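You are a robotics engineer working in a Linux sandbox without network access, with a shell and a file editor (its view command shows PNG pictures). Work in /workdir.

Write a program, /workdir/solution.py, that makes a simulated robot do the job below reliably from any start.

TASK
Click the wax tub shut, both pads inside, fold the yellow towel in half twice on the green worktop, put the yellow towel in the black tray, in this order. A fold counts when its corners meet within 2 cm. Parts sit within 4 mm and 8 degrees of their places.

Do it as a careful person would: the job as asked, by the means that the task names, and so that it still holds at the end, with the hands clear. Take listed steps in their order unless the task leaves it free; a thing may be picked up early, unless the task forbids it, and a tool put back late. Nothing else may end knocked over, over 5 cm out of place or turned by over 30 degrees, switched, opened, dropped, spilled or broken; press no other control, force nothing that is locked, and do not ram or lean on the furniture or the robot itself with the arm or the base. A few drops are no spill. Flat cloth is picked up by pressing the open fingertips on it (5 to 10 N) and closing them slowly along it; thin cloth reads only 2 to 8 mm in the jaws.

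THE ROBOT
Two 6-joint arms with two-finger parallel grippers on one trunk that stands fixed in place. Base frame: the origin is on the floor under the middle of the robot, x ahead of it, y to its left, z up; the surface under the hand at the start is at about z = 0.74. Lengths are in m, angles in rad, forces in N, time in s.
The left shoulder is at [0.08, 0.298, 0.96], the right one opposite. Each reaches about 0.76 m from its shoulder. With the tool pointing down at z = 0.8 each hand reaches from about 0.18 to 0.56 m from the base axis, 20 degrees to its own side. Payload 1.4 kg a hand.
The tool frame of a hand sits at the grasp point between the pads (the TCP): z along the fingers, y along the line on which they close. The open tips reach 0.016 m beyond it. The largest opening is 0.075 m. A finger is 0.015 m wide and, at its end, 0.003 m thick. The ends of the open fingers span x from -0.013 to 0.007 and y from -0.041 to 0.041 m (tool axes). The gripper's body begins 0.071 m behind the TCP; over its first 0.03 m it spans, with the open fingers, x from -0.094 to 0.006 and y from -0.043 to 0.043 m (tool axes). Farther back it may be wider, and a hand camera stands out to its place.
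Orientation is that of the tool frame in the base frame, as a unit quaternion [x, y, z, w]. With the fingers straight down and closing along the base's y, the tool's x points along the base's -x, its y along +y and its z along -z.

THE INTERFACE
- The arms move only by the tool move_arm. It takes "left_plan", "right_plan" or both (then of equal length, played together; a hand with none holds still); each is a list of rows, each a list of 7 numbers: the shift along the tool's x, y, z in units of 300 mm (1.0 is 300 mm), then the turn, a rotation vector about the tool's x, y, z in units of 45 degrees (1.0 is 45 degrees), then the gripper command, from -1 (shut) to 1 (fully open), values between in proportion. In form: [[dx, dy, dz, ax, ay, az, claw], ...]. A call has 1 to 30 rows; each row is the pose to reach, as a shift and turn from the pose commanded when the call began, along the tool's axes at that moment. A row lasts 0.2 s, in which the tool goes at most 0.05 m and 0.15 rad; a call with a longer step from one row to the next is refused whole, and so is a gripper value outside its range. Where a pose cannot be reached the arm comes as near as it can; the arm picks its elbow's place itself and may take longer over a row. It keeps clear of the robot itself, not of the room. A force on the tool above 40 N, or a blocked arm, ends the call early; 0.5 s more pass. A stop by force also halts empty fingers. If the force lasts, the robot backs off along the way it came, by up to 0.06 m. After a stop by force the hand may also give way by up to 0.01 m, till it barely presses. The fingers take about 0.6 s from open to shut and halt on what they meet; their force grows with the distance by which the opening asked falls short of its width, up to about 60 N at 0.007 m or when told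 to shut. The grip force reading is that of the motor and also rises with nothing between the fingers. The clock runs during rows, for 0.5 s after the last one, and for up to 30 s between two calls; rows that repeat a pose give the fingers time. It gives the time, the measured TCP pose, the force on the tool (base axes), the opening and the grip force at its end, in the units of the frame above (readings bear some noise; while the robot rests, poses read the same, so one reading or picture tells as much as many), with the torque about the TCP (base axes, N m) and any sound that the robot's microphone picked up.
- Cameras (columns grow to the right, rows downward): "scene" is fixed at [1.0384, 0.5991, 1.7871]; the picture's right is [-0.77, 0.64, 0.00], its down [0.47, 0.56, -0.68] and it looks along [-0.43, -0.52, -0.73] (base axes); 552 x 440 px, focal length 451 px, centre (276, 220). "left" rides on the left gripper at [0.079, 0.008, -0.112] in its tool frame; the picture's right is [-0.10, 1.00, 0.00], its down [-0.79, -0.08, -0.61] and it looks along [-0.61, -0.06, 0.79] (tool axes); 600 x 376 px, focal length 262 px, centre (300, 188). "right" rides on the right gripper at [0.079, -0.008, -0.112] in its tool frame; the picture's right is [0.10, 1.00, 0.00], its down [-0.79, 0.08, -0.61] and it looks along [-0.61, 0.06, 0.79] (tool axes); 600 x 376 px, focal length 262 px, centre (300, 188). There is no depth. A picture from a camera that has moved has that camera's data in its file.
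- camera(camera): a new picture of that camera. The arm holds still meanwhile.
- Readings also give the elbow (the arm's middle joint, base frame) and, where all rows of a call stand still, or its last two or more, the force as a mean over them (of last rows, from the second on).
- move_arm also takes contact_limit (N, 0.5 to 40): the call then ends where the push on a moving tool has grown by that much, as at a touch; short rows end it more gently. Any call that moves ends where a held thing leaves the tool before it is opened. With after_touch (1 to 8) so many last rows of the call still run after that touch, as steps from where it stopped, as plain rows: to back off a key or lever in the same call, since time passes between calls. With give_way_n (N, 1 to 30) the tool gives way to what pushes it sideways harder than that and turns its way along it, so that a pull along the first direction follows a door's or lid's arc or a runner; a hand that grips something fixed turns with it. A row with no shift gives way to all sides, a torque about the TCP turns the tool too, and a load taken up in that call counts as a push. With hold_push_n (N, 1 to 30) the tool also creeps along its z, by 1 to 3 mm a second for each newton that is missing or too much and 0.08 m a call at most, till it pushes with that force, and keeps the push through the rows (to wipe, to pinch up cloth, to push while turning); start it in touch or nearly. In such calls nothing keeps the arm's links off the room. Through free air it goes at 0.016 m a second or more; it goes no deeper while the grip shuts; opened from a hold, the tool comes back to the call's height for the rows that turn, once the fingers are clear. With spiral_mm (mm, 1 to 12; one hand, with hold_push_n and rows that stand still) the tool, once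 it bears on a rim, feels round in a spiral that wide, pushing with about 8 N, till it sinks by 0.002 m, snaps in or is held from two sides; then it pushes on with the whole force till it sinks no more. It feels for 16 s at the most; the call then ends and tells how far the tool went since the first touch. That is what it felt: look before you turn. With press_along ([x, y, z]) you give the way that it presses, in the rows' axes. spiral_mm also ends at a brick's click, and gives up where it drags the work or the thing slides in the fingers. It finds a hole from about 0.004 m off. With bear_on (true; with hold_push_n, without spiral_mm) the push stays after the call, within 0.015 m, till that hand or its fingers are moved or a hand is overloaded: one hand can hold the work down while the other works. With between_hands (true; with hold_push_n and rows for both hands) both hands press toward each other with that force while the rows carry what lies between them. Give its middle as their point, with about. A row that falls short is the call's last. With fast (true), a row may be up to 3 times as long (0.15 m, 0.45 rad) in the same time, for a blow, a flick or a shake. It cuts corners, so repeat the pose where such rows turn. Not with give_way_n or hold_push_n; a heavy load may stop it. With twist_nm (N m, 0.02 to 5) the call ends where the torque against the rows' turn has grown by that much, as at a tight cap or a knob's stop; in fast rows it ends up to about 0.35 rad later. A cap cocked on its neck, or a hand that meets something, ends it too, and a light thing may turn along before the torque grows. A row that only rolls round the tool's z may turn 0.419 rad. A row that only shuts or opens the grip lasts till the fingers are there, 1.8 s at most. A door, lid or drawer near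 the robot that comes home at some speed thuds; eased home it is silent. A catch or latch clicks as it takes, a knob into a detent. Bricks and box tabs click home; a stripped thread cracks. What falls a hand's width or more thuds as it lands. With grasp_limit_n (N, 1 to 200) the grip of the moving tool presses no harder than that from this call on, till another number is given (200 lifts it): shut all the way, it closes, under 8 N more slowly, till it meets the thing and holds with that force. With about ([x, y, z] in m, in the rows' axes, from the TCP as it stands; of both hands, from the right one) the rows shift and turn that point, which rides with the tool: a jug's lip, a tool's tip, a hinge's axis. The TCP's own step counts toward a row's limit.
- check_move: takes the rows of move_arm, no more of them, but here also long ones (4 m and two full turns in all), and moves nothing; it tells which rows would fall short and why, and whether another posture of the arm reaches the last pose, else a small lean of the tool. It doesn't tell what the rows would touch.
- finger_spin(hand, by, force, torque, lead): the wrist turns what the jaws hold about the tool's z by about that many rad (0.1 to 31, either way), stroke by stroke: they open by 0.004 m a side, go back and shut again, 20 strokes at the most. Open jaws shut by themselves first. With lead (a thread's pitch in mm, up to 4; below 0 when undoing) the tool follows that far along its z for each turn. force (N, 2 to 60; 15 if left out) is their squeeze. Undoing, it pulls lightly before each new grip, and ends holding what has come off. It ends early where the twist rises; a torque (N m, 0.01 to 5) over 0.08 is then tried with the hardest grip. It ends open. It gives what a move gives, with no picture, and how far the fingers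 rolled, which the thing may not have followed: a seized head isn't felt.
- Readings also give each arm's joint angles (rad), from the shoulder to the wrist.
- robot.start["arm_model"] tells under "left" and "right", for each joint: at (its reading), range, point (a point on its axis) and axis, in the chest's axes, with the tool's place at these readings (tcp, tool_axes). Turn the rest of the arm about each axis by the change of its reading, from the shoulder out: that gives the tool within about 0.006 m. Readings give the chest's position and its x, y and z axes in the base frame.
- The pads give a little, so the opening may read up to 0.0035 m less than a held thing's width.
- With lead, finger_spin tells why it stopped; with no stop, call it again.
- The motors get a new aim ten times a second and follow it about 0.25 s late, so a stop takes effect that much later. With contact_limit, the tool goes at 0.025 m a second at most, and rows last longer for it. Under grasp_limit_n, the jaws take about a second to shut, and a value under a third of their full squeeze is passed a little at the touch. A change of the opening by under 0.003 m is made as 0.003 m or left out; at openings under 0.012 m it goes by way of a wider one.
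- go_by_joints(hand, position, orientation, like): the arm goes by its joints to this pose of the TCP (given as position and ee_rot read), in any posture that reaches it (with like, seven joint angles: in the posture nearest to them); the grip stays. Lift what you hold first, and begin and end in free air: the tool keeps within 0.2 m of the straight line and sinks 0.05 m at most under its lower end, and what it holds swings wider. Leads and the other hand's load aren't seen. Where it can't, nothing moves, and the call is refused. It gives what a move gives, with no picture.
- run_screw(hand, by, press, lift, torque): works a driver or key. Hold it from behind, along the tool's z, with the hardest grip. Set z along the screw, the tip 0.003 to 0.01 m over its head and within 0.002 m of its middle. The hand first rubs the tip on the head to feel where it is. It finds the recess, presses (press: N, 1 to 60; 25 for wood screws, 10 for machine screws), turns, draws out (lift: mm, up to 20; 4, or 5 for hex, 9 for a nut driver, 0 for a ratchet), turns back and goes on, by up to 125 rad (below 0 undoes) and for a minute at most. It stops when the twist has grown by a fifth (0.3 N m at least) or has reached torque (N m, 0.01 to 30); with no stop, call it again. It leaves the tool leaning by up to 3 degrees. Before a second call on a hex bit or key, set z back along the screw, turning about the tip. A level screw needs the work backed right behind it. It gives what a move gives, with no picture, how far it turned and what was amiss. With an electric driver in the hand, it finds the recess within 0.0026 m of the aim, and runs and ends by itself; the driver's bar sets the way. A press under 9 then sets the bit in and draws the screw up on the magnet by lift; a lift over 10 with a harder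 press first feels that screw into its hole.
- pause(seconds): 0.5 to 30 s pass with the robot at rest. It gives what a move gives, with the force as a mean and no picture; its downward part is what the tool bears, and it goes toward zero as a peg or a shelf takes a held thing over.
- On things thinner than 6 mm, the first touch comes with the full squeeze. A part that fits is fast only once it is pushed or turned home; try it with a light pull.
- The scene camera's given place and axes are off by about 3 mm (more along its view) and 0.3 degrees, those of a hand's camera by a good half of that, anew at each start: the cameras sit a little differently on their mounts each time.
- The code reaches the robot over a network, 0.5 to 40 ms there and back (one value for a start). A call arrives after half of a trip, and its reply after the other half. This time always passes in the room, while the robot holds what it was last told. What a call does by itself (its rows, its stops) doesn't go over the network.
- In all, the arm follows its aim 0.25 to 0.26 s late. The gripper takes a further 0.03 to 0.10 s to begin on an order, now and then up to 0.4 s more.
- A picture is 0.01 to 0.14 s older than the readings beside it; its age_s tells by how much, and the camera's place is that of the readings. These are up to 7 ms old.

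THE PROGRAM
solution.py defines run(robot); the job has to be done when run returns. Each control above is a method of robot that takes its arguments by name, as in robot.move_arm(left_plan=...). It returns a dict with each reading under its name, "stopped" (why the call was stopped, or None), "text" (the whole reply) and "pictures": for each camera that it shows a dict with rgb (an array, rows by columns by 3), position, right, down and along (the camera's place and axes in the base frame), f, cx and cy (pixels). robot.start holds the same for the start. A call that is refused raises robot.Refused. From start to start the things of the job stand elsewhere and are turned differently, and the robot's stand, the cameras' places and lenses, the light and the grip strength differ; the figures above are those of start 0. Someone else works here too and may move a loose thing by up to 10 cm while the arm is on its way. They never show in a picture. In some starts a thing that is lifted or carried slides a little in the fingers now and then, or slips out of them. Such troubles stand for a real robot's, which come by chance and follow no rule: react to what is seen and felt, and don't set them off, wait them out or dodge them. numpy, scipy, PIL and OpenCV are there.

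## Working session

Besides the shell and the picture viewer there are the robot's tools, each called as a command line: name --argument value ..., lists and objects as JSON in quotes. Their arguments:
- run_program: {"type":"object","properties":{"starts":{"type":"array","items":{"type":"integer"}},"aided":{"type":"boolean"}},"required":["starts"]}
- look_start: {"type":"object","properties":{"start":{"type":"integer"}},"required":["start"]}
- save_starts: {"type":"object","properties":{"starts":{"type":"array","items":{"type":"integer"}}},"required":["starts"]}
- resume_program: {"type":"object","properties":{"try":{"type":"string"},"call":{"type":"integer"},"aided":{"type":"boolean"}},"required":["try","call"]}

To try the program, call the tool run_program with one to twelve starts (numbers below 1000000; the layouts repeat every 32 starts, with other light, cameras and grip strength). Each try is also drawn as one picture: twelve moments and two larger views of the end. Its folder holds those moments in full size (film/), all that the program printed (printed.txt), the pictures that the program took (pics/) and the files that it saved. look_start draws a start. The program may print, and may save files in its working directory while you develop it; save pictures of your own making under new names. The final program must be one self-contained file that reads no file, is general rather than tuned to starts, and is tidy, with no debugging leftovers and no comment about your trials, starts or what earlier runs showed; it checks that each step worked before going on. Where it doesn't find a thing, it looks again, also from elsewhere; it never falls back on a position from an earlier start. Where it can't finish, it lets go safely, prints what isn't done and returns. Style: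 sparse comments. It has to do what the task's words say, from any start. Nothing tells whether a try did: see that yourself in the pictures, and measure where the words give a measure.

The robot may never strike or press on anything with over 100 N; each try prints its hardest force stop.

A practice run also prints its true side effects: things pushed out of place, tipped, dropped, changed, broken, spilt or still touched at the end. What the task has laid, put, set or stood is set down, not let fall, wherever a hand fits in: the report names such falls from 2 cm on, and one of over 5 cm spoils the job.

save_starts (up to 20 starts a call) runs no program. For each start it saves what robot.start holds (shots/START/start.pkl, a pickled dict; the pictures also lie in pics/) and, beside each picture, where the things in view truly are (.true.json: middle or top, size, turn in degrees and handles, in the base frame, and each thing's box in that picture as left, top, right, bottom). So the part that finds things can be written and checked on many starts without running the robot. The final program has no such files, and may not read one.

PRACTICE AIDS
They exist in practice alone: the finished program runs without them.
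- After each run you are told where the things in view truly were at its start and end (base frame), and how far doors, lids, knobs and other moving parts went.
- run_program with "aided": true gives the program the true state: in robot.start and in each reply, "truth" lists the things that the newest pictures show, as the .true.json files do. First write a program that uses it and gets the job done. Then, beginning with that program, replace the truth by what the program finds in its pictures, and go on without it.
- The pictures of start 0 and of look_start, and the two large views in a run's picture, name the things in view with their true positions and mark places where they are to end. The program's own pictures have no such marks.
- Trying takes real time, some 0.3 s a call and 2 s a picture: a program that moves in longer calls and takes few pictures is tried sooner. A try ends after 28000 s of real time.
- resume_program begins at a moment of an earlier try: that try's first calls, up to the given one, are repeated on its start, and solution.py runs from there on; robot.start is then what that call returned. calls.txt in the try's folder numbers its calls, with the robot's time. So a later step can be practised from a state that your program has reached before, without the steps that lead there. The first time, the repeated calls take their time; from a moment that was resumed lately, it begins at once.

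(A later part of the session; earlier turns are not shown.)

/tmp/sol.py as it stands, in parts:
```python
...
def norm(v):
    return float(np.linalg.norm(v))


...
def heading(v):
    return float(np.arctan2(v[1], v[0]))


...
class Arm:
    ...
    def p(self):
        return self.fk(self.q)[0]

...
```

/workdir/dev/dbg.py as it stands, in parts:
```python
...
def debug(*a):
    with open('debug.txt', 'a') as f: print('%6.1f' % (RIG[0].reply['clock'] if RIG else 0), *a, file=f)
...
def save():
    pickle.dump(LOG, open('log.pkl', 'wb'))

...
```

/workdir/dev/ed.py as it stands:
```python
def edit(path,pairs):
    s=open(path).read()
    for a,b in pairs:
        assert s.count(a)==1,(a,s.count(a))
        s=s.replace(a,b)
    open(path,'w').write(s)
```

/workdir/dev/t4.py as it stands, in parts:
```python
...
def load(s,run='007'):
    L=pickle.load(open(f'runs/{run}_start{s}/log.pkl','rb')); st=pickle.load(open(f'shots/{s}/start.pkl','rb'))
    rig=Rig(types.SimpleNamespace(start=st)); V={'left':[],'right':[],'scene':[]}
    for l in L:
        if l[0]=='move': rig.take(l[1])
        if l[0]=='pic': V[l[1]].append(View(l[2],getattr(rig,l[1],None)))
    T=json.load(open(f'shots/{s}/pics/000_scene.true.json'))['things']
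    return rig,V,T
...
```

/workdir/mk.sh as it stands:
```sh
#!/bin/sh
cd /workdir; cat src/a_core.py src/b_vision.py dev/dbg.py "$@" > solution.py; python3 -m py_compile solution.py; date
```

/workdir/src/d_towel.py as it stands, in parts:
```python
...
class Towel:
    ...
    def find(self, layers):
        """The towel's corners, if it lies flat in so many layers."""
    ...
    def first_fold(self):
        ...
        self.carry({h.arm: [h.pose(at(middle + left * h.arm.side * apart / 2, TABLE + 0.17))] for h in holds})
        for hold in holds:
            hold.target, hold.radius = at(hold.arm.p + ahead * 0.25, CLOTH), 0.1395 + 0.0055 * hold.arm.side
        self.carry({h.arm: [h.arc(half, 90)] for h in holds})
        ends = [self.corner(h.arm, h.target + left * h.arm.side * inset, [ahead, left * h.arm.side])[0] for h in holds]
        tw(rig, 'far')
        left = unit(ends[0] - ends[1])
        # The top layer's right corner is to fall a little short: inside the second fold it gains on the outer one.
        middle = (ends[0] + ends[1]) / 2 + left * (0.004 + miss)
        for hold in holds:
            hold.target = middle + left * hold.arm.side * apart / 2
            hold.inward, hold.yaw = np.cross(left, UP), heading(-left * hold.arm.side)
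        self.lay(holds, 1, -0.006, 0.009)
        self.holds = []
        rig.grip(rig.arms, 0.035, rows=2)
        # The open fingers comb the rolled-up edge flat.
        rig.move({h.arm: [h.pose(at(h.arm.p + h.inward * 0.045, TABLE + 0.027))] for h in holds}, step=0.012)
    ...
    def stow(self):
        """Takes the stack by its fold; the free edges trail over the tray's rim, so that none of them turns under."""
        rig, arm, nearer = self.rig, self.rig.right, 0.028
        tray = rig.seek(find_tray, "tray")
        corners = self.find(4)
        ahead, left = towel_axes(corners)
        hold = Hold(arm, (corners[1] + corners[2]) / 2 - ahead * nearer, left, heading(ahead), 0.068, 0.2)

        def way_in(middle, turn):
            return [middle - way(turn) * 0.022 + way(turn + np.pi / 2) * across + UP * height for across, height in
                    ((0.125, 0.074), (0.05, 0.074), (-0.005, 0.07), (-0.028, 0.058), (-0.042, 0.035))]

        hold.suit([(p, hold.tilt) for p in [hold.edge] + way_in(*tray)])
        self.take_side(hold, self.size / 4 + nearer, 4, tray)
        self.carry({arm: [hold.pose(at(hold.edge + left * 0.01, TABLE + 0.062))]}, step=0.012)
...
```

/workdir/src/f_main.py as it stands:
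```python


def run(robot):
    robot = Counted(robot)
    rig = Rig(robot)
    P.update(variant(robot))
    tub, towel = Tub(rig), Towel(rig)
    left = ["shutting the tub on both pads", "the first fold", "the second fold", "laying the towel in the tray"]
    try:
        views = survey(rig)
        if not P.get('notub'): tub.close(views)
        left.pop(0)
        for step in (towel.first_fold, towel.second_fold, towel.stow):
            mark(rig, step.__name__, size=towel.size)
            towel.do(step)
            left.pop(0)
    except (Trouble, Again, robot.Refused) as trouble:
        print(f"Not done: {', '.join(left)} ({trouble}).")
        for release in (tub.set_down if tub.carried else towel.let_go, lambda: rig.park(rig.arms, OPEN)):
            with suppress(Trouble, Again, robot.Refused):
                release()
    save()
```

resume_program --try "095_start237" --call 73 --aided true

```text
start 237: the program ran to its end; ended at 142 s after 58 calls; force stops 0; side effects: none; picture: runs/096_start237/film.png
truly, at the start (base frame, m): wax tub middle [0.321, 0.298, 0.772], turned 103.0 degrees; wax pad middle [0.533, 0.477, 0.748], turned 91.0 degrees; wax pad middle [0.515, 0.34, 0.748], turned 45.0 degrees; tub lid middle [0.343, 0.492, 0.747], turned -7.0 degrees; yellow towel middle [0.552, 0.073, 0.744], its own corners [[0.38, 0.248, 0.744], [0.368, -0.095, 0.743], [0.725, -0.111, 0.745], [0.734, 0.245, 0.744]], 98% lying open; green worktop top [0.602, 0.05, 0.74], turned -90.0 degrees; black tray top [0.46, -0.3, 0.744], turned -90.0 degrees; black tray middle [0.46, -0.3, 0.76], turned -90.0 degrees
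truly, at the end (base frame, m): wax tub middle [0.321, 0.298, 0.772], turned 103.0 degrees; wax pad middle [0.533, 0.477, 0.748], turned 91.0 degrees; wax pad middle [0.515, 0.34, 0.748], turned 45.0 degrees; tub lid middle [0.343, 0.492, 0.747], turned -7.0 degrees; yellow towel middle [0.471, -0.289, 0.756], its own corners [[0.53, -0.186, 0.752], [0.526, -0.176, 0.756], [0.543, -0.195, 0.766], [0.527, -0.183, 0.747]], 27% lying open; green worktop top [0.602, 0.05, 0.74], turned -90.0 degrees; black tray top [0.46, -0.3, 0.744], turned -90.0 degrees; black tray middle [0.46, -0.3, 0.76], turned -90.0 degrees
```

resume_program --try "095_start257" --call 75 --aided true

```text
start 257: the program ran to its end; ended at 146 s after 58 calls; force stops 0; side effects: none; picture: runs/097_start257/film.png
truly, at the start (base frame, m): wax tub middle [0.474, 0.49, 0.772], turned -164.0 degrees; wax pad middle [0.36, 0.364, 0.748], turned -97.0 degrees; wax pad middle [0.516, 0.244, 0.748], turned 112.0 degrees; tub lid middle [0.497, 0.383, 0.747], turned -170.0 degrees; yellow towel middle [0.548, 0.026, 0.744], its own corners [[0.344, 0.162, 0.744], [0.402, -0.176, 0.743], [0.754, -0.119, 0.745], [0.692, 0.231, 0.744]], 98% lying open; green worktop top [0.652, 0.0, 0.74], turned -90.0 degrees; black tray top [0.51, -0.35, 0.744], turned -90.0 degrees; black tray middle [0.51, -0.35, 0.76], turned -90.0 degrees
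truly, at the end (base frame, m): wax tub middle [0.474, 0.49, 0.772], turned -164.0 degrees; wax pad middle [0.36, 0.364, 0.748], turned -97.0 degrees; wax pad middle [0.516, 0.244, 0.748], turned 112.0 degrees; tub lid middle [0.497, 0.383, 0.747], turned -170.0 degrees; yellow towel middle [0.52, -0.34, 0.756], its own corners [[0.587, -0.24, 0.752], [0.587, -0.233, 0.755], [0.597, -0.253, 0.763], [0.587, -0.244, 0.747]], 27% lying open; green worktop top [0.652, 0.0, 0.74], turned -90.0 degrees; black tray top [0.51, -0.35, 0.744], turned -90.0 degrees; black tray middle [0.51, -0.35, 0.76], turned -90.0 degrees
```

```bash
cd /workdir && grep -E "VARIANT|REL|down|drawn|MARK" runs/09[67]*/debug.txt | cut -c6-170
```

```text
096_start237/debug.txt:  87.7 VARIANT 095_start237 strokes=[(40,70,20,0,12),(40,60,20,0,12),(40,50,16,0,12)]
096_start237/debug.txt: 120.7 MARK smooth 104
096_start237/debug.txt: 120.7 REL before   A(  2, -3, 5) B( -1,  9, 9) C( 13,-13,18) D [72.4 92.9] max 26
096_start237/debug.txt: 125.6 down [ 525.5 -266.7  760. ] | r tip [ 524.  -264.7  760.1] F [0.3 0.4 1.5] w 0.0 g 39
096_start237/debug.txt: 125.6 REL down     A(  2, -3, 5) B(  0,  8, 9) C( 14,-14,19) D [72.4 92.9] max 26
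096_start237/debug.txt: 127.0 drawn [ 525.5 -254.7  760. ] | r tip [ 525.2 -255.1  761.6] F [-4.3 -1.1  0. ] w 0.0 g 39
096_start237/debug.txt: 127.0 REL drawn    A(  2, -3, 5) B( -1,  8, 9) C( 14,-13,18) D [71.4 96.9] max 26
096_start237/debug.txt: 128.6 REL up       A(  3, -3, 5) B( -1,  8, 9) C( 14,-13,18) D [70.4 96.9] max 26
096_start237/debug.txt: 131.9 down [ 525.5 -256.7  760. ] | r tip [ 522.  -255.7  758.8] F [-1.2  0.1  2. ] w 0.0 g 39
096_start237/debug.txt: 131.9 REL down     A(  3, -3, 5) B( -1,  8, 9) C( 15,-15,20) D [70.4 96.9] max 28
096_start237/debug.txt: 133.2 drawn [ 525.5 -244.7  760. ] | r tip [ 522.4 -246.5  759. ] F [-0.4 -0.3 -0.3] w 0.0 g 39
096_start237/debug.txt: 133.2 REL drawn    A(  3, -3, 6) B( -1,  7, 9) C( 16,-15,20) D [ 68.4 105.9] max 28
096_start237/debug.txt: 134.8 REL up       A(  3, -3, 5) B(  0,  7, 9) C( 15,-13,18) D [ 68.4 105.9] max 25
096_start237/debug.txt: 138.0 down [ 525.5 -246.7  756. ] | r tip [ 521.7 -246.6  757.7] F [0.  0.2 2.3] w 0.0 g 38
096_start237/debug.txt: 138.0 REL down     A(  2, -4, 6) B( -1,  7,10) C( 15,-15,20) D [ 69.4 105.9] max 27
096_start237/debug.txt: 139.4 drawn [ 525.5 -234.7  756. ] | r tip [ 525.  -236.2  757.6] F [-5.8 -0.5  2. ] w 0.0 g 39
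096_start237/debug.txt: 139.4 REL drawn    A(  3, -3, 6) B( -1,  7, 9) C( 16,-14,20) D [ 70.4 114.9] max 27
096_start237/debug.txt: 140.9 REL up       A(  3, -3, 5) B( -1,  7, 9) C( 16,-12,19) D [ 71.4 114.9] max 25
097_start257/debug.txt:  90.2 VARIANT 095_start257 strokes=[(40,70,20,0,12),(40,60,20,0,12),(40,50,16,0,12)]
097_start257/debug.txt: 123.8 MARK smooth 106
097_start257/debug.txt: 123.8 REL before   A( -1,  4, 5) B(  0, 11, 8) C(  8,-10,16) D [88.4 85.3] max 22
097_start257/debug.txt: 129.0 down [ 561.5 -326.   760. ] | r tip [ 557.6 -326.   759.8] F [-0.5  0.1  1.9] w 0.0 g 42
097_start257/debug.txt: 129.0 REL down     A(  0,  4, 5) B(  0, 11, 8) C(  9,-10,16) D [88.4 85.3] max 23
097_start257/debug.txt: 130.3 drawn [ 561.5 -314.   760. ] | r tip [ 560.2 -315.6  759.7] F [ 1.3 -1.1  0.5] w 0.0 g 41
097_start257/debug.txt: 130.3 REL drawn    A( -1,  3, 5) B(  0, 11, 8) C(  9,-10,16) D [88.4 87.3] max 23
097_start257/debug.txt: 131.9 REL up       A(  0,  3, 5) B(  0, 11, 8) C(  9,-10,16) D [87.4 87.3] max 23
097_start257/debug.txt: 135.1 down [ 561.5 -316.   760. ] | r tip [ 558.2 -315.5  758.4] F [ 0.9 -0.2  1. ] w 0.0 g 42
097_start257/debug.txt: 135.1 REL down     A(  0,  3, 5) B(  0, 11, 8) C(  9,-10,17) D [87.4 87.3] max 23
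097_start257/debug.txt: 136.5 drawn [ 561.5 -304.   760. ] | r tip [ 561.9 -305.8  761.1] F [ 6.  -1.3 -0.5] w 0.0 g 42
097_start257/debug.txt: 136.5 REL drawn    A( -1,  3, 5) B( -1, 11, 8) C(  9,-10,16) D [86.4 97.3] max 23
097_start257/debug.txt: 138.1 REL up       A( -1,  4, 5) B( -1, 11, 8) C(  9, -9,16) D [86.4 96.3] max 22
097_start257/debug.txt: 141.4 down [ 561.5 -306.   756. ] | r tip [ 559.4 -305.5  755.1] F [3.8 0.1 2.7] w 0.0 g 42
097_start257/debug.txt: 141.4 REL down     A(  0,  4, 5) B(  0, 11, 9) C(  9,-10,18) D [85.4 96.3] max 23
097_start257/debug.txt: 142.8 drawn [ 561.5 -294.   756. ] | r tip [ 560.  -296.6  757. ] F [ 5.9 -1.   0.2] w 0.0 g 42
097_start257/debug.txt: 142.8 REL drawn    A( -1,  4, 5) B( -1, 11, 8) C(  9, -9,17) D [ 85.4 104.3] max 22
097_start257/debug.txt: 144.4 REL up       A(  0,  4, 5) B(  0, 11, 8) C( 10, -9,16) D [ 84.4 104.3] max 22
```

```bash
cd /workdir && cat dev/comb.py dev/r2.py dev/tr.py; python3 dev/r2.py 071,074,075,095; ls runs | awk -F_ '{print $1}' | uniq -c | awk '$1>=8{printf "%s ",$2}'
```

```text
exec(open('/workdir/dev/lib.py').read())
import re
num=lambda s: np.array(s.split(),float)/1000
out=[]
for d in sorted(sum([glob.glob('/workdir/runs/%s_*'%a) for a in sys.argv[1].split(',')],[])):
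    t=open(d+'/debug.txt').read(); t=t[t.find('MARK first'):t.find('MARK second')]
    if 'TOWEL FOLD1' not in t: continue
    L=[l for l in pickle.load(open(d+'/log.pkl','rb')) if l[0]=='pic']
    def mk(name,tt):
        l=min([l for l in L if l[1]==name],key=lambda l:abs(l[5]-tt))
        v=View(l[2]); v.p,v.R,v.hand,v.clock=l[3]['p'],l[3]['R'],l[3]['hand'],l[5]; return v
    tm=lambda tag: float(re.findall(r'^ *(\S+) +%s'%tag,t,re.M)[-1])
    g=lambda tag: np.array(eval(re.findall(r'TOWEL %s (\[\[.*\]\])'%tag,t)[-1]))/1000
    A,B,C,D=g('FOLD1'); A0,B0,_,_=g('laid'); left=unit(at(D-C,0)); ahead=np.cross(left,UP)
    o=[]
    for name,c,s,top,top0 in (('left',D,-1,A,A0),('right',C,1,B,B0)):
        f=[]
        for tag in ('laid','FOLD1'):
            x=rounded_edge(mk(name,tm(tag+r' \|')),c+left*s*.06-ahead*.177,-ahead,.007,.05,.04); f.append(np.nan if x is None else (x-c)@ahead)
        tip=num(re.findall(r'laid \|.*?%s tip \[(.*?)\]'%name[0],t)[-1])
        o+=[(top-c)@ahead,f[0]+.177,f[1]-f[0],(top0-tip)@left*-s,tip[2]-.74,(top-c)[2]]
    out.append(np.array(o)*1000)
    if d.split('/')[-1]>'060': print(d.split('/')[-1][9:],' '.join('%4.0f'%x for x in out[-1]))
out=np.array(out); print('      a fold move  out   tz   zA    b fold move  out   tz   zB'); print('   ',' '.join('%4.0f'%x for x in np.nanmean(out,0))); print('   ',' '.join('%4.1f'%x for x in np.nanstd(out,0)))
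k=np.isfinite(out).all(1); print(np.corrcoef(out[k].T)[[0,2,6,8]].round(2).tolist())
import sys,glob,re,itertools
import numpy as np
np.set_printoptions(precision=2,suppress=True,linewidth=200)
num=lambda s: np.array(s.split(),float)
R=[]
for d in sorted(sum([glob.glob('/workdir/runs/%s_*'%a) for a in sys.argv[1].split(',')],[])):
    T=open(d+'/debug.txt').read()
    if 'TOWEL STOWED' not in T or d.endswith(('075_start231','074_start199')): continue
    t1=T[T.find('MARK first'):T.find('MARK second')]; t2=T[T.find('MARK second'):T.find('MARK stow')]
    g=lambda tag,t: np.array(eval(re.findall(r'TOWEL %s (\[\[.*\]\])'%tag,t)[-1]),float)[:,:2]
    F1=g('FOLD1',t1); l=F1[3]-F1[2]; l/=np.linalg.norm(l); ax=np.array([[l[1],-l[0]],l]); r={}
    r['a'],r['ya']=(F1[0]-F1[3])@ax.T; r['b'],r['yb']=(F1[1]-F1[2])@ax.T
    F=g('FOLD2',t2); co=np.array(eval(re.findall(r'find (\[\[.*\]\])',T)[-1])); l=co[0]+co[3]-co[1]-co[2]; l/=np.linalg.norm(l); ax=np.array([[l[1],-l[0]],l])
    tip=num(re.findall(r'laid . r tip \[(.*?)\]',t2)[-1]); r['tx'],r['ty']=(tip[:2]-F[3])@ax.T; r['tz']=tip[2]-766
    e=(F-F[3])@ax.T; S=g('STOWED',T); s=S-S[3]
    r['ex'],r['ey']=(e[1]+e[2])/2; r['sx'],r['sy']=(s[1]+s[2]-s[0])/2
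    r['pitch']=float(re.findall(r'pitch (\S+)',t2)[-1]); r['yaw']=np.degrees(np.arctan2(-l[0],l[1]))
    o=re.findall(r'overhang right \[(\S+), \S+ radius (\S+)',t2); r['om'],r['rad']=map(float,o[-1]); r['n']=len(o); r['om0']=float(o[0][0])
    r['w']=float(re.findall(r' w (\S+)',re.findall(r'lift \|.*',t2)[-1])[0]); r['lean']=float(re.findall(r'lean (\S+)',t2)[-1])
    r['dx']=tip[0]; r['dy']=tip[1]
    r['back']=float(re.findall(r'back (\S+)',t2)[-1])
    R.append(r)
g=lambda k: np.array([r[k] for r in R])
def best(y,cols):
    Y=g(y); print(y,'mean %.1f std %.1f'%(Y.mean(),Y.std()),len(Y))
    for n in (1,2,3):
        res=[]
        for c in itertools.combinations(cols,n):
            X=np.c_[np.array([g(k) for k in c]).T,np.ones(len(Y))]; b=np.linalg.lstsq(X,Y,rcond=None)[0]; H=np.diag(X@np.linalg.pinv(X))
            res.append((np.sqrt(np.mean(((Y-X@b)/(1-H))**2)),c,b))
        for s,c,b in sorted(res,key=lambda x:x[0])[:2]: print('   %.1f'%s,c,b)
C='pitch yaw om rad n w lean dx dy tz back'.split()
for y in ('ey','sy','ex','sx'): best(y,C)
best('ey',C+['ty','a','ya','b','yb']); best('ex',C+['tx','a','ya','b','yb'])
print([(int(r['om0']),int(r['om']),round(r['ey'])) for r in R if r['n']>1])
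import subprocess,sys,numpy as np
rows=[]
for r in sys.argv[1].split(','):
    o=subprocess.run(['python3','dev/d2.py',r],capture_output=True,text=True).stdout.split('\n')
    for l in o:
        w=l.split()
        if len(w)>=18 and w[0].isdigit(): rows.append([int(r)]+[float(x) for x in w[1:18]])
X=np.array(rows); n='run a ya b yb m1 tip exB exC eyB eyC m2 sxB sxC syB syC mS pitch'.split(); g=lambda k:X[:,n.index(k)]
np.save('dev/tr.npy',X)
for lo,hi in ((-20,3),(3,6),(6,9),(9,11),(11,13),(13,15),(15,30)):
    k=(g('yb')>=lo)&(g('yb')<hi)
    f=lambda v:'%5.1f+-%3.1f'%(v[k].mean(),v[k].std())
    if k.any(): print(lo,hi,k.sum(),'ya',f(g('ya')),'a',f(g('a')),'b',f(g('b')),'e',f(g('eyB')-g('eyC')),'s',f(g('syB')-g('syC')),'m1',f(g('m1')),'mS',f(g('mS')))
ey mean 1.1 std 4.3 46
   4.1 ('tz',) [1.17 3.42]
   4.1 ('dy',) [-0.03 -0.38]
   3.8 ('yaw', 'tz') [0.39 1.3  0.77]
   3.8 ('dx', 'tz') [  0.08   1.09 -30.42]
   3.7 ('yaw', 'w', 'tz') [ 0.37  1.31  1.31 -8.17]
   3.7 ('yaw', 'dx', 'tz') [  0.28   0.05   1.21 -22.08]
sy mean -0.4 std 5.0 46
   4.8 ('tz',) [1.13 1.82]
   4.8 ('w',) [  2.65 -18.92]
   4.4 ('w', 'tz') [  2.8    1.18 -17.72]
   4.8 ('rad', 'w') [  0.2    3.56 -51.47]
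   4.2 ('rad', 'w', 'tz') [  0.21   3.78   1.21 -52.35]
   4.3 ('n', 'w', 'tz') [ -2.12   3.49   1.25 -19.36]
ex mean -5.3 std 3.7 46
   3.4 ('yaw',) [-0.4  -2.37]
   3.7 ('dx',) [-0.05 18.32]
   3.4 ('yaw', 'back') [ -0.39   0.27 -25.71]
   3.5 ('yaw', 'dx') [-0.35 -0.03  8.95]
   3.4 ('yaw', 'dx', 'back') [ -0.34  -0.02   0.26 -14.65]
   3.5 ('yaw', 'om', 'back') [ -0.41   0.07   0.3  -29.01]
sx mean -0.1 std 5.0 46
   4.8 ('yaw',) [-0.45  3.23]
   4.9 ('w',) [-2.41 16.81]
   4.7 ('yaw', 'w') [-0.41 -2.14 17.94]
   4.8 ('yaw', 'back') [ -0.43   0.28 -21.22]
   4.7 ('yaw', 'w', 'back') [-0.39 -2.19  0.3  -7.74]
   4.7 ('yaw', 'rad', 'w') [-0.4  -0.13 -2.76 39.66]
ey mean 1.1 std 4.3 46
   4.1 ('tz',) [1.17 3.42]
   4.1 ('dy',) [-0.03 -0.38]
   3.8 ('yaw', 'tz') [0.39 1.3  0.77]
   3.8 ('dx', 'tz') [  0.08   1.09 -30.42]
   3.6 ('dx', 'dy', 'ty') [  0.08  -0.03   0.23 -25.53]
   3.6 ('dx', 'tz', 'ty') [  0.09   1.05   0.15 -30.49]
ex mean -5.3 std 3.7 46
   3.4 ('yaw',) [-0.4  -2.37]
   3.6 ('tx',) [ 0.37 26.33]
   3.3 ('back', 'tx') [ 0.48  0.49 -3.74]
   3.4 ('yaw', 'b') [-0.43 -0.13 -1.7 ]
   3.3 ('yaw', 'back', 'tx') [-0.24  0.4   0.34 -8.76]
   3.3 ('dx', 'back', 'tx') [-0.04  0.45  0.47 14.8 ]
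[(23, 12, -6), (35, 13, 7), (33, 13, -7), (-1, -1, 8), (34, 17, 2), (38, 6, 0), (36, 9, 3), (42, 10, 1), (45, 17, 1), (28, 6, -6), (41, 13, 6), (41, 14, 4), (29, 11, 1), (42, 10, 3), (25, 2, 2), (22, 6, -5), (35, 1, -2), (27, 17, 5), (47, 18, 1)]
029 034 035 036 038 039 046 058 059 060 071 074 075 095 
```

```bash
cd /workdir && python3 dev/tr.py 058,059,060,071,074,075,095; python3 - <<'EOF'
import numpy as np
X=np.load('/workdir/dev/tr.npy'); n='run a ya b yb m1 tip exB exC eyB eyC m2 sxB sxC syB syC mS pitch'.split(); g=lambda k:X[:,n.index(k)]
np.set_printoptions(precision=2,suppress=True,linewidth=200)
def reg(name,Y,cols,k=None):
    k=np.ones(len(Y),bool) if k is None else k
    A=np.c_[np.array([g(c) for c in cols]).T,np.ones(len(Y))][k]; b=np.linalg.lstsq(A,Y[k],rcond=None)[0]
    print(name,'mean %.1f sd %.1f'%(Y[k].mean(),Y[k].std()),cols,b,'res %.1f'%(Y[k]-A@b).std())
reg('eyB-eyC',g('eyB')-g('eyC'),['yb','b','pitch'])
reg('exC-exB',g('exC')-g('exB'),['yb','b','pitch'])
reg('ey',(g('eyB')+g('eyC'))/2,['yb','ya','b','pitch'])
reg('ex',(g('exB')+g('exC'))/2,['a','b','pitch'])
reg('yb',g('yb'),['b','ya','a'])
reg('stow dx',g('sxC')-g('sxB')-g('exC')+g('exB'),['b','yb'],g('run')>70)
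reg('stow dy',g('syB')-g('syC')-g('eyB')+g('eyC'),['b','yb'],g('run')>70)
reg('sxC-sxB',g('sxC')-g('sxB'),['b','yb'],g('run')>70)
for r in np.unique(g('run')):
    k=g('run')==r; print(r,k.sum(),[(g(m)[k]<20).sum() for m in ('m1','m2','mS')])
EOF
```

```text
3 6 3 ya  -1.0+-2.2 a   0.0+-0.8 b  -3.3+-2.1 e  16.7+-2.9 s  16.7+-3.8 m1   6.0+-0.8 mS  22.7+-3.1
6 9 18 ya   0.8+-1.4 a  -2.6+-2.2 b  -0.3+-2.7 e  15.2+-2.4 s  15.6+-1.9 m1   8.0+-0.7 mS  20.2+-5.1
9 11 17 ya   0.4+-2.7 a  -2.4+-2.3 b   1.1+-3.0 e  12.8+-2.0 s  14.9+-2.5 m1   9.8+-1.0 mS  17.4+-4.7
11 13 20 ya   1.4+-3.1 a  -2.3+-2.2 b   3.1+-6.0 e  11.8+-2.8 s  14.7+-2.0 m1  13.1+-2.0 mS  17.1+-3.3
13 15 12 ya   1.6+-2.9 a  -4.0+-1.8 b   7.2+-5.0 e  11.5+-1.7 s  14.1+-1.9 m1  15.8+-2.2 mS  14.6+-1.9
15 30 13 ya   3.4+-3.4 a  -2.8+-2.0 b  11.8+-4.9 e   7.4+-2.7 s  11.8+-2.4 m1  20.5+-3.8 mS  16.2+-5.1
eyB-eyC mean 12.2 sd 3.5 ['yb', 'b', 'pitch'] [-0.59 -0.13  0.05 18.79] res 2.3
exC-exB mean -2.2 sd 5.7 ['yb', 'b', 'pitch'] [-0.16 -0.76  0.03  2.17] res 2.4
ey mean 1.3 sd 5.7 ['yb', 'ya', 'b', 'pitch'] [ 0.15  0.5   0.15 -0.22 -0.27] res 5.0
ex mean -4.5 sd 6.3 ['a', 'b', 'pitch'] [ 0.2  -0.22  0.06 -3.49] res 6.1
yb mean 10.9 sd 3.3 ['b', 'ya', 'a'] [ 0.36  0.2  -0.13  8.98] res 2.2
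stow dx mean 6.3 sd 3.1 ['b', 'yb'] [ 0.33 -0.16  6.76] res 2.4
stow dy mean 2.8 sd 2.9 ['b', 'yb'] [0.14 0.12 0.95] res 2.6
sxC-sxB mean 3.9 sd 4.7 ['b', 'yb'] [-0.41 -0.41 10.08] res 2.5
58.0 11 [np.int64(11), np.int64(10), np.int64(10)]
59.0 12 [np.int64(10), np.int64(9), np.int64(10)]
60.0 12 [np.int64(12), np.int64(10), np.int64(5)]
71.0 12 [np.int64(10), np.int64(11), np.int64(9)]
74.0 12 [np.int64(11), np.int64(12), np.int64(12)]
75.0 12 [np.int64(10), np.int64(8), np.int64(10)]
95.0 12 [np.int64(12), np.int64(10), np.int64(8)]
```

```bash
cd /workdir && cat > dev/rs2.py <<'EOF'
import sys,glob,re,numpy as np
for d in sorted(sum([glob.glob('/workdir/runs/%s*'%a) for a in sys.argv[1].split(',')],[])):
    t=open(d+'/debug.txt').read(); v=re.findall(r'VARIANT (.*)',t)[-1]; T=t
    t=t[max(t.find('MARK stow'),0):]
    g=lambda tag: np.array(eval(re.findall(r'TOWEL %s (\[\[.*\]\])'%tag,t)[-1]),float)[:,:2]
    if 'TOWEL STOWED' not in t: continue
    F=np.array(eval(re.findall(r'TOWEL  (\[\[.*\]\])',t)[0]),float)[:,:2]; f=(F-F[3])
    s=''
    for tag in ('lift','STOWED'):
        S=g(tag); s+=' '+tag[0]+' '+' '.join('%s(%2.0f,%3.0f)'%(n,*x) for n,x in zip('ABC',S-S[3]-f))
    co=np.array(eval(re.findall(r'find (\[\[.*\]\])',t)[0])); l=co[0]+co[3]-co[1]-co[2]; l/=np.linalg.norm(l)
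    num=lambda s: np.array(s.split(),float)
    e=num(re.findall(r'approach right \[.*?\] \[(.*?)\]',t)[-1]); pr=re.findall(r'pressed . r tip \[(.*?)\] F \[(.*?)\]',t)[0]; sh=num(re.findall(r'shut . r tip \[(.*?)\]',t)[-1]); p=num(pr[0])
    print(d.split('/')[-1].replace('start',''),s,'w'+re.findall(r' w (\S+)',re.findall(r'lift \|.*',t)[-1])[0],'yaw %3.0f'%np.degrees(np.arctan2(-l[0],l[1])),'e',e[:2].round(),'edge %3.0f'%((F[3]-e[:2])@l),'in %2.0f z %3.0f F %4.1f shut %2.0f z %3.0f'%((p-e)[:2]@l,p[2],num(pr[1])[2],(sh-p)[:2]@l,sh[2]),'AGAIN'*('AGAIN' in t))
EOF
python3 dev/rs2.py 071,074,075,092,093,094,095
```

```text
071_166  l A( 0,  0) B(-2, -3) C(-4, -5) S A(-2,  1) B( 1,-10) C( 0,-13) w9.6 yaw  14 e [ 461. -232.] edge 194 in 37 z 743 F  8.3 shut -3 z 746 AGAIN
071_172  l A( 0,  1) B( 0,  1) C( 0,  1) S A( 2,  0) B( 4,  0) C(11, -7) w9.7 yaw   2 e [389. -96.] edge 180 in 22 z 747 F 11.6 shut 10 z 749 
071_175  l A( 0,  0) B( 0,  0) C( 0,  0) S A(-1,  2) B( 3,  2) C(10,  0) w13.7 yaw  13 e [ 414. -254.] edge 176 in 25 z 745 F  9.5 shut 12 z 745 
071_179  l A( 1, -1) B( 1, -1) C( 0, -1) S A( 0,  2) B(-1,  3) C( 0,  1) w12.9 yaw   8 e [ 461. -248.] edge 169 in 25 z 748 F 10.5 shut 10 z 747 
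071_183  l A(-1,  0) B( 0,  1) C(-1,  0) S A( 1,  2) B( 6,  2) C( 3,  3) w11.2 yaw  15 e [ 449. -150.] edge 183 in 26 z 744 F 10.4 shut  9 z 746 
071_186  l A( 0,  1) B( 1,  1) C( 1,  1) S A(-1, -2) B( 2,  2) C( 8,  0) w13.3 yaw   2 e [404. -95.] edge 181 in 22 z 747 F 10.0 shut 13 z 748 
071_189  l A( 0, -1) B( 0, -1) C( 1, -1) S A( 0,  0) B(-1, -2) C(10, -5) w12.7 yaw   6 e [399. -93.] edge 175 in 22 z 744 F  8.2 shut 11 z 745 
071_190  l A( 0,  1) B( 0,  1) C( 0,  1) S A( 0,  1) B( 2,  4) C( 6,  3) w13.7 yaw   9 e [ 410. -149.] edge 177 in 24 z 746 F 10.6 shut 12 z 746 
071_191  l A( 0,  0) B( 0,  0) C( 1,  0) S A( 0,  0) B( 3,  1) C( 8,  0) w13.2 yaw   7 e [ 469. -200.] edge 177 in 24 z 746 F  9.2 shut 11 z 746 
071_192  l A( 0,  0) B( 0,  0) C( 0, -1) S A( 0,  2) B( 3,  2) C(11, -3) w14.0 yaw   9 e [ 400. -196.] edge 167 in 23 z 748 F 10.3 shut 12 z 748 
071_193  l A( 0, -1) B( 1,  0) C( 1,  0) S A( 0,  0) B( 7, -1) C(15, -4) w12.5 yaw  10 e [ 458. -156.] edge 176 in 24 z 744 F  9.4 shut 10 z 744 
071_194  l A( 0, -1) B( 0, -1) C( 0, -1) S A( 0, -1) B( 2,  2) C( 4, -1) w13.6 yaw   5 e [ 402. -196.] edge 178 in 24 z 749 F  9.0 shut 10 z 748 
074_195  l A( 0,  1) B( 1,  0) C( 1,  0) S A( 0, -5) B( 3, -7) C(11,-12) w10.9 yaw   6 e [ 420. -276.] edge 181 in 24 z 745 F  9.3 shut  9 z 745 
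074_196  l A( 0, -1) B( 0, -1) C( 0, -1) S A(-1, -1) B( 1,  0) C( 4, -2) w13.7 yaw   6 e [ 413. -256.] edge 172 in 25 z 751 F  9.1 shut 11 z 750 
074_197  l A(-1, -1) B(-1, -1) C( 0,  0) S A(-2, -1) B(-2,  2) C( 4, -1) w12.9 yaw   7 e [ 407. -140.] edge 177 in 22 z 748 F 11.8 shut 12 z 747 
074_198  l A( 0, -1) B( 0,  0) C( 0, -1) S A(-1,  0) B( 0,  4) C( 8,  1) w13.0 yaw   8 e [ 448. -198.] edge 172 in 23 z 747 F  9.1 shut 11 z 748 
074_199  l A( 0,  0) B( 0,  0) C( 0,  0) S A(-2, -4) B( 0, -1) C( 6, -3) w10.1 yaw  11 e [ 437. -285.] edge 167 in 24 z 749 F  9.9 shut  6 z 751 
074_200  l A(-1, -1) B( 0, -1) C( 0,  0) S A(-2,  2) B( 0,  5) C( 4,  3) w13.2 yaw   8 e [ 405. -257.] edge 174 in 25 z 748 F 11.1 shut 11 z 747 
074_201  l A( 1,  0) B( 1,  0) C( 1,  1) S A( 3,  2) B( 6,  2) C( 8, -2) w14.1 yaw  13 e [ 426. -150.] edge 177 in 23 z 746 F  9.5 shut 11 z 746 
074_202  l A( 1,  0) B( 0,  0) C( 1, -1) S A(-1, -1) B(-3,  2) C( 8, -3) w13.4 yaw  -2 e [ 394. -250.] edge 179 in 24 z 746 F 10.6 shut 11 z 747 
074_203  l A( 0,  0) B( 0,  0) C( 1,  0) S A( 3,  0) B( 0,  4) C( 8,  1) w13.9 yaw   6 e [ 419. -199.] edge 177 in 24 z 748 F 10.5 shut 12 z 748 
074_204  l A( 0,  0) B( 1,  0) C( 0,  2) S A( 1, -7) B( 4, -4) C( 7, -3) w10.1 yaw   7 e [394. -99.] edge 181 in 23 z 747 F 11.4 shut  9 z 748 
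074_224  l A( 0,  0) B(-2,  0) C( 0,  0) S A( 0,  1) B( 0,  2) C( 5, -1) w11.1 yaw   6 e [ 403. -185.] edge 167 in 24 z 747 F 10.2 shut  8 z 751 
074_225  l A( 0,  1) B( 0,  1) C(-1,  1) S A(-1,  3) B(-3,  5) C(-2,  4) w13.2 yaw   8 e [ 463. -154.] edge 177 in 23 z 745 F 10.8 shut 12 z 746 
075_205  l A( 0,  1) B( 1,  0) C( 2,  1) S A( 0,  1) B( 0,  3) C( 8,  5) w13.4 yaw  -4 e [372. -96.] edge 178 in 21 z 744 F 10.7 shut 11 z 745 
075_206  l A(-1,  1) B(-1,  0) C(-1,  0) S A(-3,-10) B(-1, -7) C( 0,-13) w11.3 yaw  13 e [ 457. -249.] edge 170 in 24 z 747 F 10.1 shut 13 z 749 
075_207  l A( 0,  0) B( 0,  1) C(-1,  0) S A(-2,  3) B( 1,  7) C( 0,  0) w13.6 yaw  14 e [ 438. -281.] edge 173 in 25 z 745 F 10.2 shut 12 z 746 
075_208  l A( 0,  0) B( 0,  0) C(-1,  0) S A( 0,  2) B( 0,  3) C( 4,  0) w13.3 yaw   1 e [ 385. -146.] edge 180 in 23 z 748 F 11.6 shut 12 z 749 
075_209  l A( 1,  0) B( 0,  0) C( 1,  0) S A( 1,  1) B( 2,  1) C( 5, -1) w13.4 yaw   4 e [ 389. -152.] edge 179 in 23 z 746 F  9.1 shut 12 z 746 
075_210  l A(-1,  1) B(-2,  0) C(-1,  0) S A( 0,  3) B( 2,  3) C(10,  1) w13.4 yaw   6 e [ 400. -243.] edge 173 in 24 z 748 F  9.4 shut 10 z 748 
075_211  l A( 0,  0) B(-3,  0) C(-1, -1) S A( 0,  1) B(-2,  3) C( 2,  4) w13.0 yaw  12 e [ 450. -246.] edge 164 in 24 z 749 F 12.3 shut  9 z 751 
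075_212  l A( 0,  0) B( 0,  0) C( 0,  0) S A( 0,  2) B( 4,  3) C(13,  0) w12.9 yaw   6 e [ 407. -197.] edge 179 in 24 z 748 F 11.2 shut 14 z 748 
075_213  l A( 0,  0) B( 0,  0) C( 1,  0) S A( 1, -2) B( 2,  2) C( 5, -1) w14.2 yaw  14 e [ 436. -196.] edge 175 in 24 z 748 F 11.8 shut 10 z 747 
075_214  l A( 0,  0) B(-1,  0) C( 0,  0) S A(-1,  0) B( 0,  1) C( 3,  0) w13.3 yaw   7 e [ 415. -135.] edge 174 in 23 z 751 F 10.5 shut 11 z 752 
075_216  l A( 0,  0) B( 0,  0) C( 1,  0) S A( 5, -1) B( 6,  1) C( 9,  5) w12.8 yaw   2 e [ 415. -188.] edge 180 in 24 z 748 F  9.4 shut 11 z 751 
075_231  l A( 1,  2) B( 0,  1) C(-2,  2) S A(-1,  1) B(-2,  1) C( 2, -1) w9.9 yaw   5 e [ 411. -267.] edge 172 in 25 z 744 F  9.1 shut 11 z 746 
092_195  l A(-1,  0) B(-1, -1) C( 0,  0) S A( 0,  3) B( 1,  2) C(10, -3) w11.5 yaw   6 e [ 421. -276.] edge 182 in 29 z 744 F 10.4 shut 12 z 749 
093_204  l A( 0, -1) B( 1,  0) C( 1,  1) S A( 0, -1) B( 4,  3) C( 7,  3) w12.3 yaw   7 e [395. -99.] edge 180 in 28 z 746 F 10.6 shut 13 z 750 
094_166  l A( 0,  0) B( 0, -1) C( 1,  0) S A( 1,  1) B( 3,  3) C( 4,  2) w12.8 yaw  14 e [ 466. -216.] edge 181 in 29 z 742 F  8.6 shut 14 z 748 
095_215  l A( 0,  1) B( 0,  1) C( 0,  1) S A( 0,  4) B( 2,  3) C( 6, -1) w12.3 yaw   9 e [ 427. -144.] edge 173 in 29 z 743 F  8.7 shut  9 z 745 
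095_217  l A( 0,  1) B(-1,  1) C( 1,  0) S A( 1,  3) B( 0,  4) C( 8,  0) w11.3 yaw   6 e [ 399. -199.] edge 180 in 29 z 745 F  9.6 shut 13 z 748 
095_218  l A( 0,  0) B( 1, -1) C( 1,  0) S A( 2,  2) B( 4,  3) C( 6,  3) w11.9 yaw   7 e [413. -98.] edge 178 in 29 z 746 F 10.4 shut 13 z 749 
095_219  l A( 0,  0) B( 1,  0) C( 2,  0) S A( 1,  3) B( 2,  4) C( 5,  0) w12.3 yaw  11 e [ 436. -275.] edge 180 in 30 z 747 F  9.4 shut 12 z 750 
095_236  l A( 0,  0) B( 0, -1) C( 0,  1) S A( 1,  1) B( 5,  3) C( 6,  2) w12.2 yaw  10 e [ 404. -103.] edge 180 in 29 z 746 F  9.8 shut 17 z 752 
095_237  l A( 1,  0) B( 0,  0) C( 2,  0) S A( 2,  3) B( 7,  4) C(15,  2) w11.3 yaw   1 e [396. -99.] edge 183 in 28 z 745 F  9.0 shut 13 z 748 
095_242  l A(-1,  0) B( 0,  0) C( 0, -1) S A(-1,  2) B( 3,  3) C( 7,  0) w11.8 yaw   5 e [ 415. -251.] edge 177 in 30 z 747 F  9.6 shut 14 z 748 
095_243  l A( 1,  0) B( 0,  1) C( 1, -1) S A( 0,  3) B( 3,  5) C(14, -3) w11.8 yaw  13 e [ 457. -248.] edge 169 in 30 z 746 F 12.5 shut 14 z 746 
095_244  l A( 0,  0) B( 0,  0) C( 0,  0) S A( 1,  3) B( 7,  2) C( 9, -2) w12.2 yaw   7 e [ 408. -203.] edge 175 in 28 z 746 F 11.1 shut 12 z 748 
095_256  l A(-1, -1) B(-1,  0) C(-1,  0) S A( 0,  2) B(-3,  5) C( 3,  3) w11.0 yaw   5 e [ 396. -200.] edge 181 in 30 z 745 F  9.3 shut 12 z 749 
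095_257  l A( 0,  0) B(-1,  0) C( 1, -1) S A( 1,  1) B( 4, -2) C(17,-12) w12.2 yaw   9 e [ 457. -142.] edge 166 in 29 z 744 F 11.8 shut 10 z 746 
095_263  l A( 0, -1) B(-1,  0) C( 0, -2) S A( 5, -3) B( 8, -5) C(10,-13) w13.0 yaw  12 e [ 430. -266.] edge 172 in 31 z 747 F  8.8 shut 12 z 747 
```

```bash
cd /workdir && python3 dev/comb.py 074,075,095; grep -h "overhang" runs/095*/debug.txt | grep -v "radius 13[2679]\.[0-9]*$" | head -0; for d in runs/074_* runs/075_* runs/095_*; do echo -n "${d:14} "; sed -n '/MARK first/,/MARK second/p' $d/debug.txt | grep overhang | sed 's/.*overhang \(.\)[a-z]* \[\(-*[0-9]*\), .\(.\).\] radius \(.*\)/\1\2\3@\4/' | tr '\n' ' '; echo; done
```

```text
195   -4    0   -1    7   20    7    6    2    0   16   17   12
196   -4    0   -1   13   20   13   -1   -1   -0   18   19   12
197   -4   -3   -2   14   21   13    6   -4    2   11   19    9
198   -1   -1   -2   20   21    8    5    2    0   12   19    8
199   -7   -1   -1   16   21   12   18    4    1    9   20    6
200    0    0   -0   16   19   12   -7    2   -2   11   19   16
201   -7   -4    0   10   19    8   -3   -2   -2   10   19    7
202   -1   -3    1   13   22    8   12   -3    1   11   20   12
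203   -7    2   -4   12   22    8   11    3   -1   12   20   12
204   -2    2   -1   15   22   12    4    1    1   11   20    9
224    2   -4    0   10   22    5    6    0    0   11   21   14
225   -2   -1   -2    6   21    7    4    1   -3   15   18    9
205   -2    0   -2   12   21    9    3   -1   -1   13   21   13
206   -2   -4    0   13   19    9   -5   -8    5   17   13    5
207    1    1    1   18   19   11   -3    2   -2    9   17   10
208   -4    0   -2    5   20    6    5   -2    0   14   20   10
209   -2    2   -1   12   20    8   -3    4   -1   10   16    6
210   -2   -0   -2    9   22    6   11    1    0    9   20   12
211   -2    2   -2   18   18    8   -0    5   -1    8   21   11
212   -4   -1   -1    9   19    6   15    3    3    9   19   12
213   -1   -9    1   17   22    6    2    3   -2    6   16    7
214   -1   -1    0   13   22   13   -2    5   -2   15   21   12
216   -8   -2   -1    9   17    6    2    0   -1   12   20   14
231   -5   -1    0    7   20    6   19    5    1   13   20    4
215   -3    1   -1    6   22    8    2    3   -1   14   19   12
217   -4   -2   -1    9   21    7   -1    1   -1   14   19   11
218   -4   -1   -2    9   20    8   -2   -1   -0   12   20    6
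219   -4   -5    3   11   20    6    1   -1   -0   12   20    7
236    0   -2    0    8   23    5   -4    1   -0    9   19   15
237    1   -1   -1   13   22    6   -6    2   -2   16   20   14
242   -4    0   -2   11   20   13    3    2   -2   12   20   14
243    0   -3    3    6   21    6   13    0    3    9   20   12
244   -3   -2   -1    9   20    6    8   -2    1   12   19   12
256   -3   -1   -2    7   22    6    2   -2    1   12   19   10
257   -2   -3    0    7   21    6   11   -1    1   13   19    8
263   -6    4    0   14   19    9   -5    3   -2   17   17   11
      a fold move  out   tz   zA    b fold move  out   tz   zB
      -3   -1   -1   11   21    8    4    1   -0   12   19   10
     2.3  2.4  1.4  3.8  1.3  2.5  6.7  2.8  1.7  2.7  1.6  3.0
[[1.0, -0.14, 0.29, 0.2, 0.42, -0.06, -0.22, -0.0, 0.02, -0.14, -0.07, 0.26], [0.29, -0.51, 1.0, 0.02, -0.1, -0.17, -0.09, -0.06, 0.1, -0.19, -0.2, -0.13], [-0.22, -0.09, -0.09, -0.29, 0.19, -0.2, 1.0, 0.12, 0.53, -0.28, 0.31, -0.19], [0.02, -0.2, 0.1, -0.2, 0.04, -0.14, 0.53, -0.48, 1.0, -0.05, -0.16, -0.29]]
195 l4h@145.0 r3h@133.0 
196 l2h@145.0 r-1h@133.0 
197 l1h@145.0 r-5h@133.0 
198 l0h@145.0 r5h@133.0 
199 l2h@145.0 r6h@133.0 
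200 l-2h@145.0 r7h@133.0 
201 l-5h@145.0 r1h@133.0 
202 l3h@145.0 r3h@133.0 
203 l6h@145.0 r2h@133.0 
204 l1h@145.0 r1h@133.0 
224 l-5h@145.0 r1h@133.0 
225 l-1h@145.0 r6h@133.0 
205 l-2h@145.0 r6h@134.0 
206 l-7h@145.0 r-4h@134.0 l-1h@150.0 r-1h@134.0 
207 l2h@145.0 r6h@134.0 
208 l2h@145.0 r0h@134.0 
209 l4h@145.0 r13h@134.0 l7h@145.0 r12h@127.4 l9h@145.0 r11h@121.4 l8h@145.0 r8h@115.4 
210 l0h@145.0 r1h@134.0 
211 l12h@145.0 r4h@134.0 l11h@138.9 r5h@134.0 l13h@132.9 r5h@134.0 l14h@126.2 r5h@134.0 l14h@119.2 r4h@134.0 l13h@112.4 r4h@134.0 
212 l5h@145.0 r8h@134.0 
213 l-6h@145.0 r5h@134.0 
214 l-5h@145.0 r6h@134.0 
216 l2h@145.0 r4h@134.0 
231 l-4h@145.0 r4h@134.0 
215 l2h@145.0 r7h@134.0 
217 l-2h@145.0 r0h@134.0 
218 l-3h@145.0 r-14h@134.0 l1h@145.0 r-9h@142.5 l3h@145.0 r-8h@148.1 l3h@145.0 r-7h@153.1 
219 l-1h@145.0 r-1h@134.0 
236 l-1h@145.0 r6h@134.0 
237 l0h@145.0 r8h@134.0 
242 l-2h@145.0 r1h@134.0 
243 l-5h@145.0 r2h@134.0 
244 l0h@145.0 r10h@134.0 l-1h@145.0 r1h@128.0 
256 l4h@145.0 r10h@134.0 l4h@145.0 r2h@128.0 
257 l-2h@145.0 r5h@134.0 
263 l12h@145.0 r13h@134.0 l9h@139.0 r13h@127.4 l7h@139.0 r10h@120.8 l4h@139.0 r9h@114.8 
```

```bash
cd /workdir && python3 dev/tags.py 095_start237,095_start263,074_start200,095_start243,095_start257,075_start212 laid:right,FOLD1:right,FOLD1:scene 600 3 >/dev/null; cat > dev/tags1.py <<'EOF'
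import sys,glob,re,pickle
import numpy as np
from PIL import Image, ImageDraw
ims=[]
for a in sys.argv[1].split(','):
    d=glob.glob('/workdir/runs/%s*'%a)[0]
    L=pickle.load(open(d+'/log.pkl','rb')); txt=open(d+'/debug.txt').read(); txt=txt[:txt.find('MARK second')]
    for tag in ('laid','FOLD1'):
        t=float(re.findall(r'^ *(\S+) +%s[ |]'%tag,txt,re.M)[-1]); e=[e for e in L if e[0]=='pic' and e[1]=='right' and e[5]>=t-0.1][0]
        im=Image.fromarray(e[2]['rgb']).resize((450,282),Image.BICUBIC); ImageDraw.Draw(im).text((3,3),a+' '+tag,fill=(255,0,255)); ims.append(im)
n=4; w,h=ims[0].size
c=Image.new('RGB',(w*n,h*((len(ims)+n-1)//n)))
for k,i in enumerate(ims): c.paste(i,((k%n)*w,(k//n)*h))
c.save('/workdir/dev/v.png')
EOF
python3 dev/tags1.py 095_start237,095_start243,095_start263,095_start257,074_start200,075_start212
```

```text
(no output)
```

View /workdir/dev/v.png

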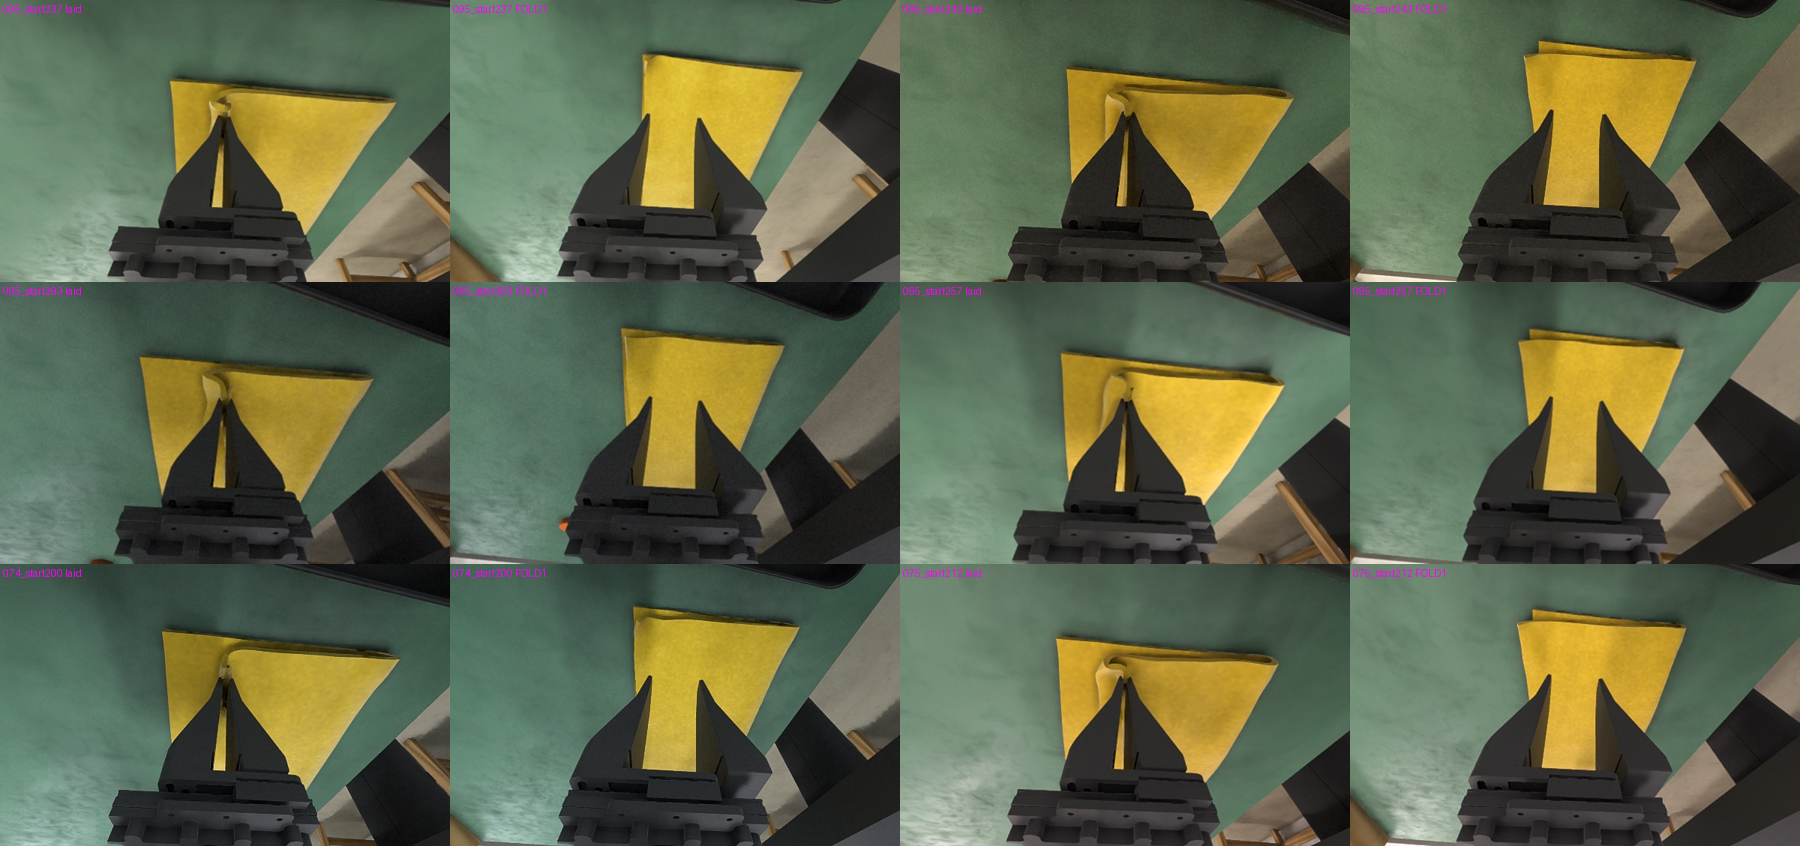

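```bash
cd /workdir && python3 - <<'EOF'
exec(open('dev/ed.py').read())
edit('src/d_towel.py',[("heading(ahead), 0.068, 0.2)","heading(ahead), 0.063, 0.23)"),("left * (0.004 + miss)","left * (0.006 + miss)")])
EOF
./mk.sh src/c_tub.py src/d_towel.py src/e_survey.py src/f_main.py
```

```text
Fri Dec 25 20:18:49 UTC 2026
```

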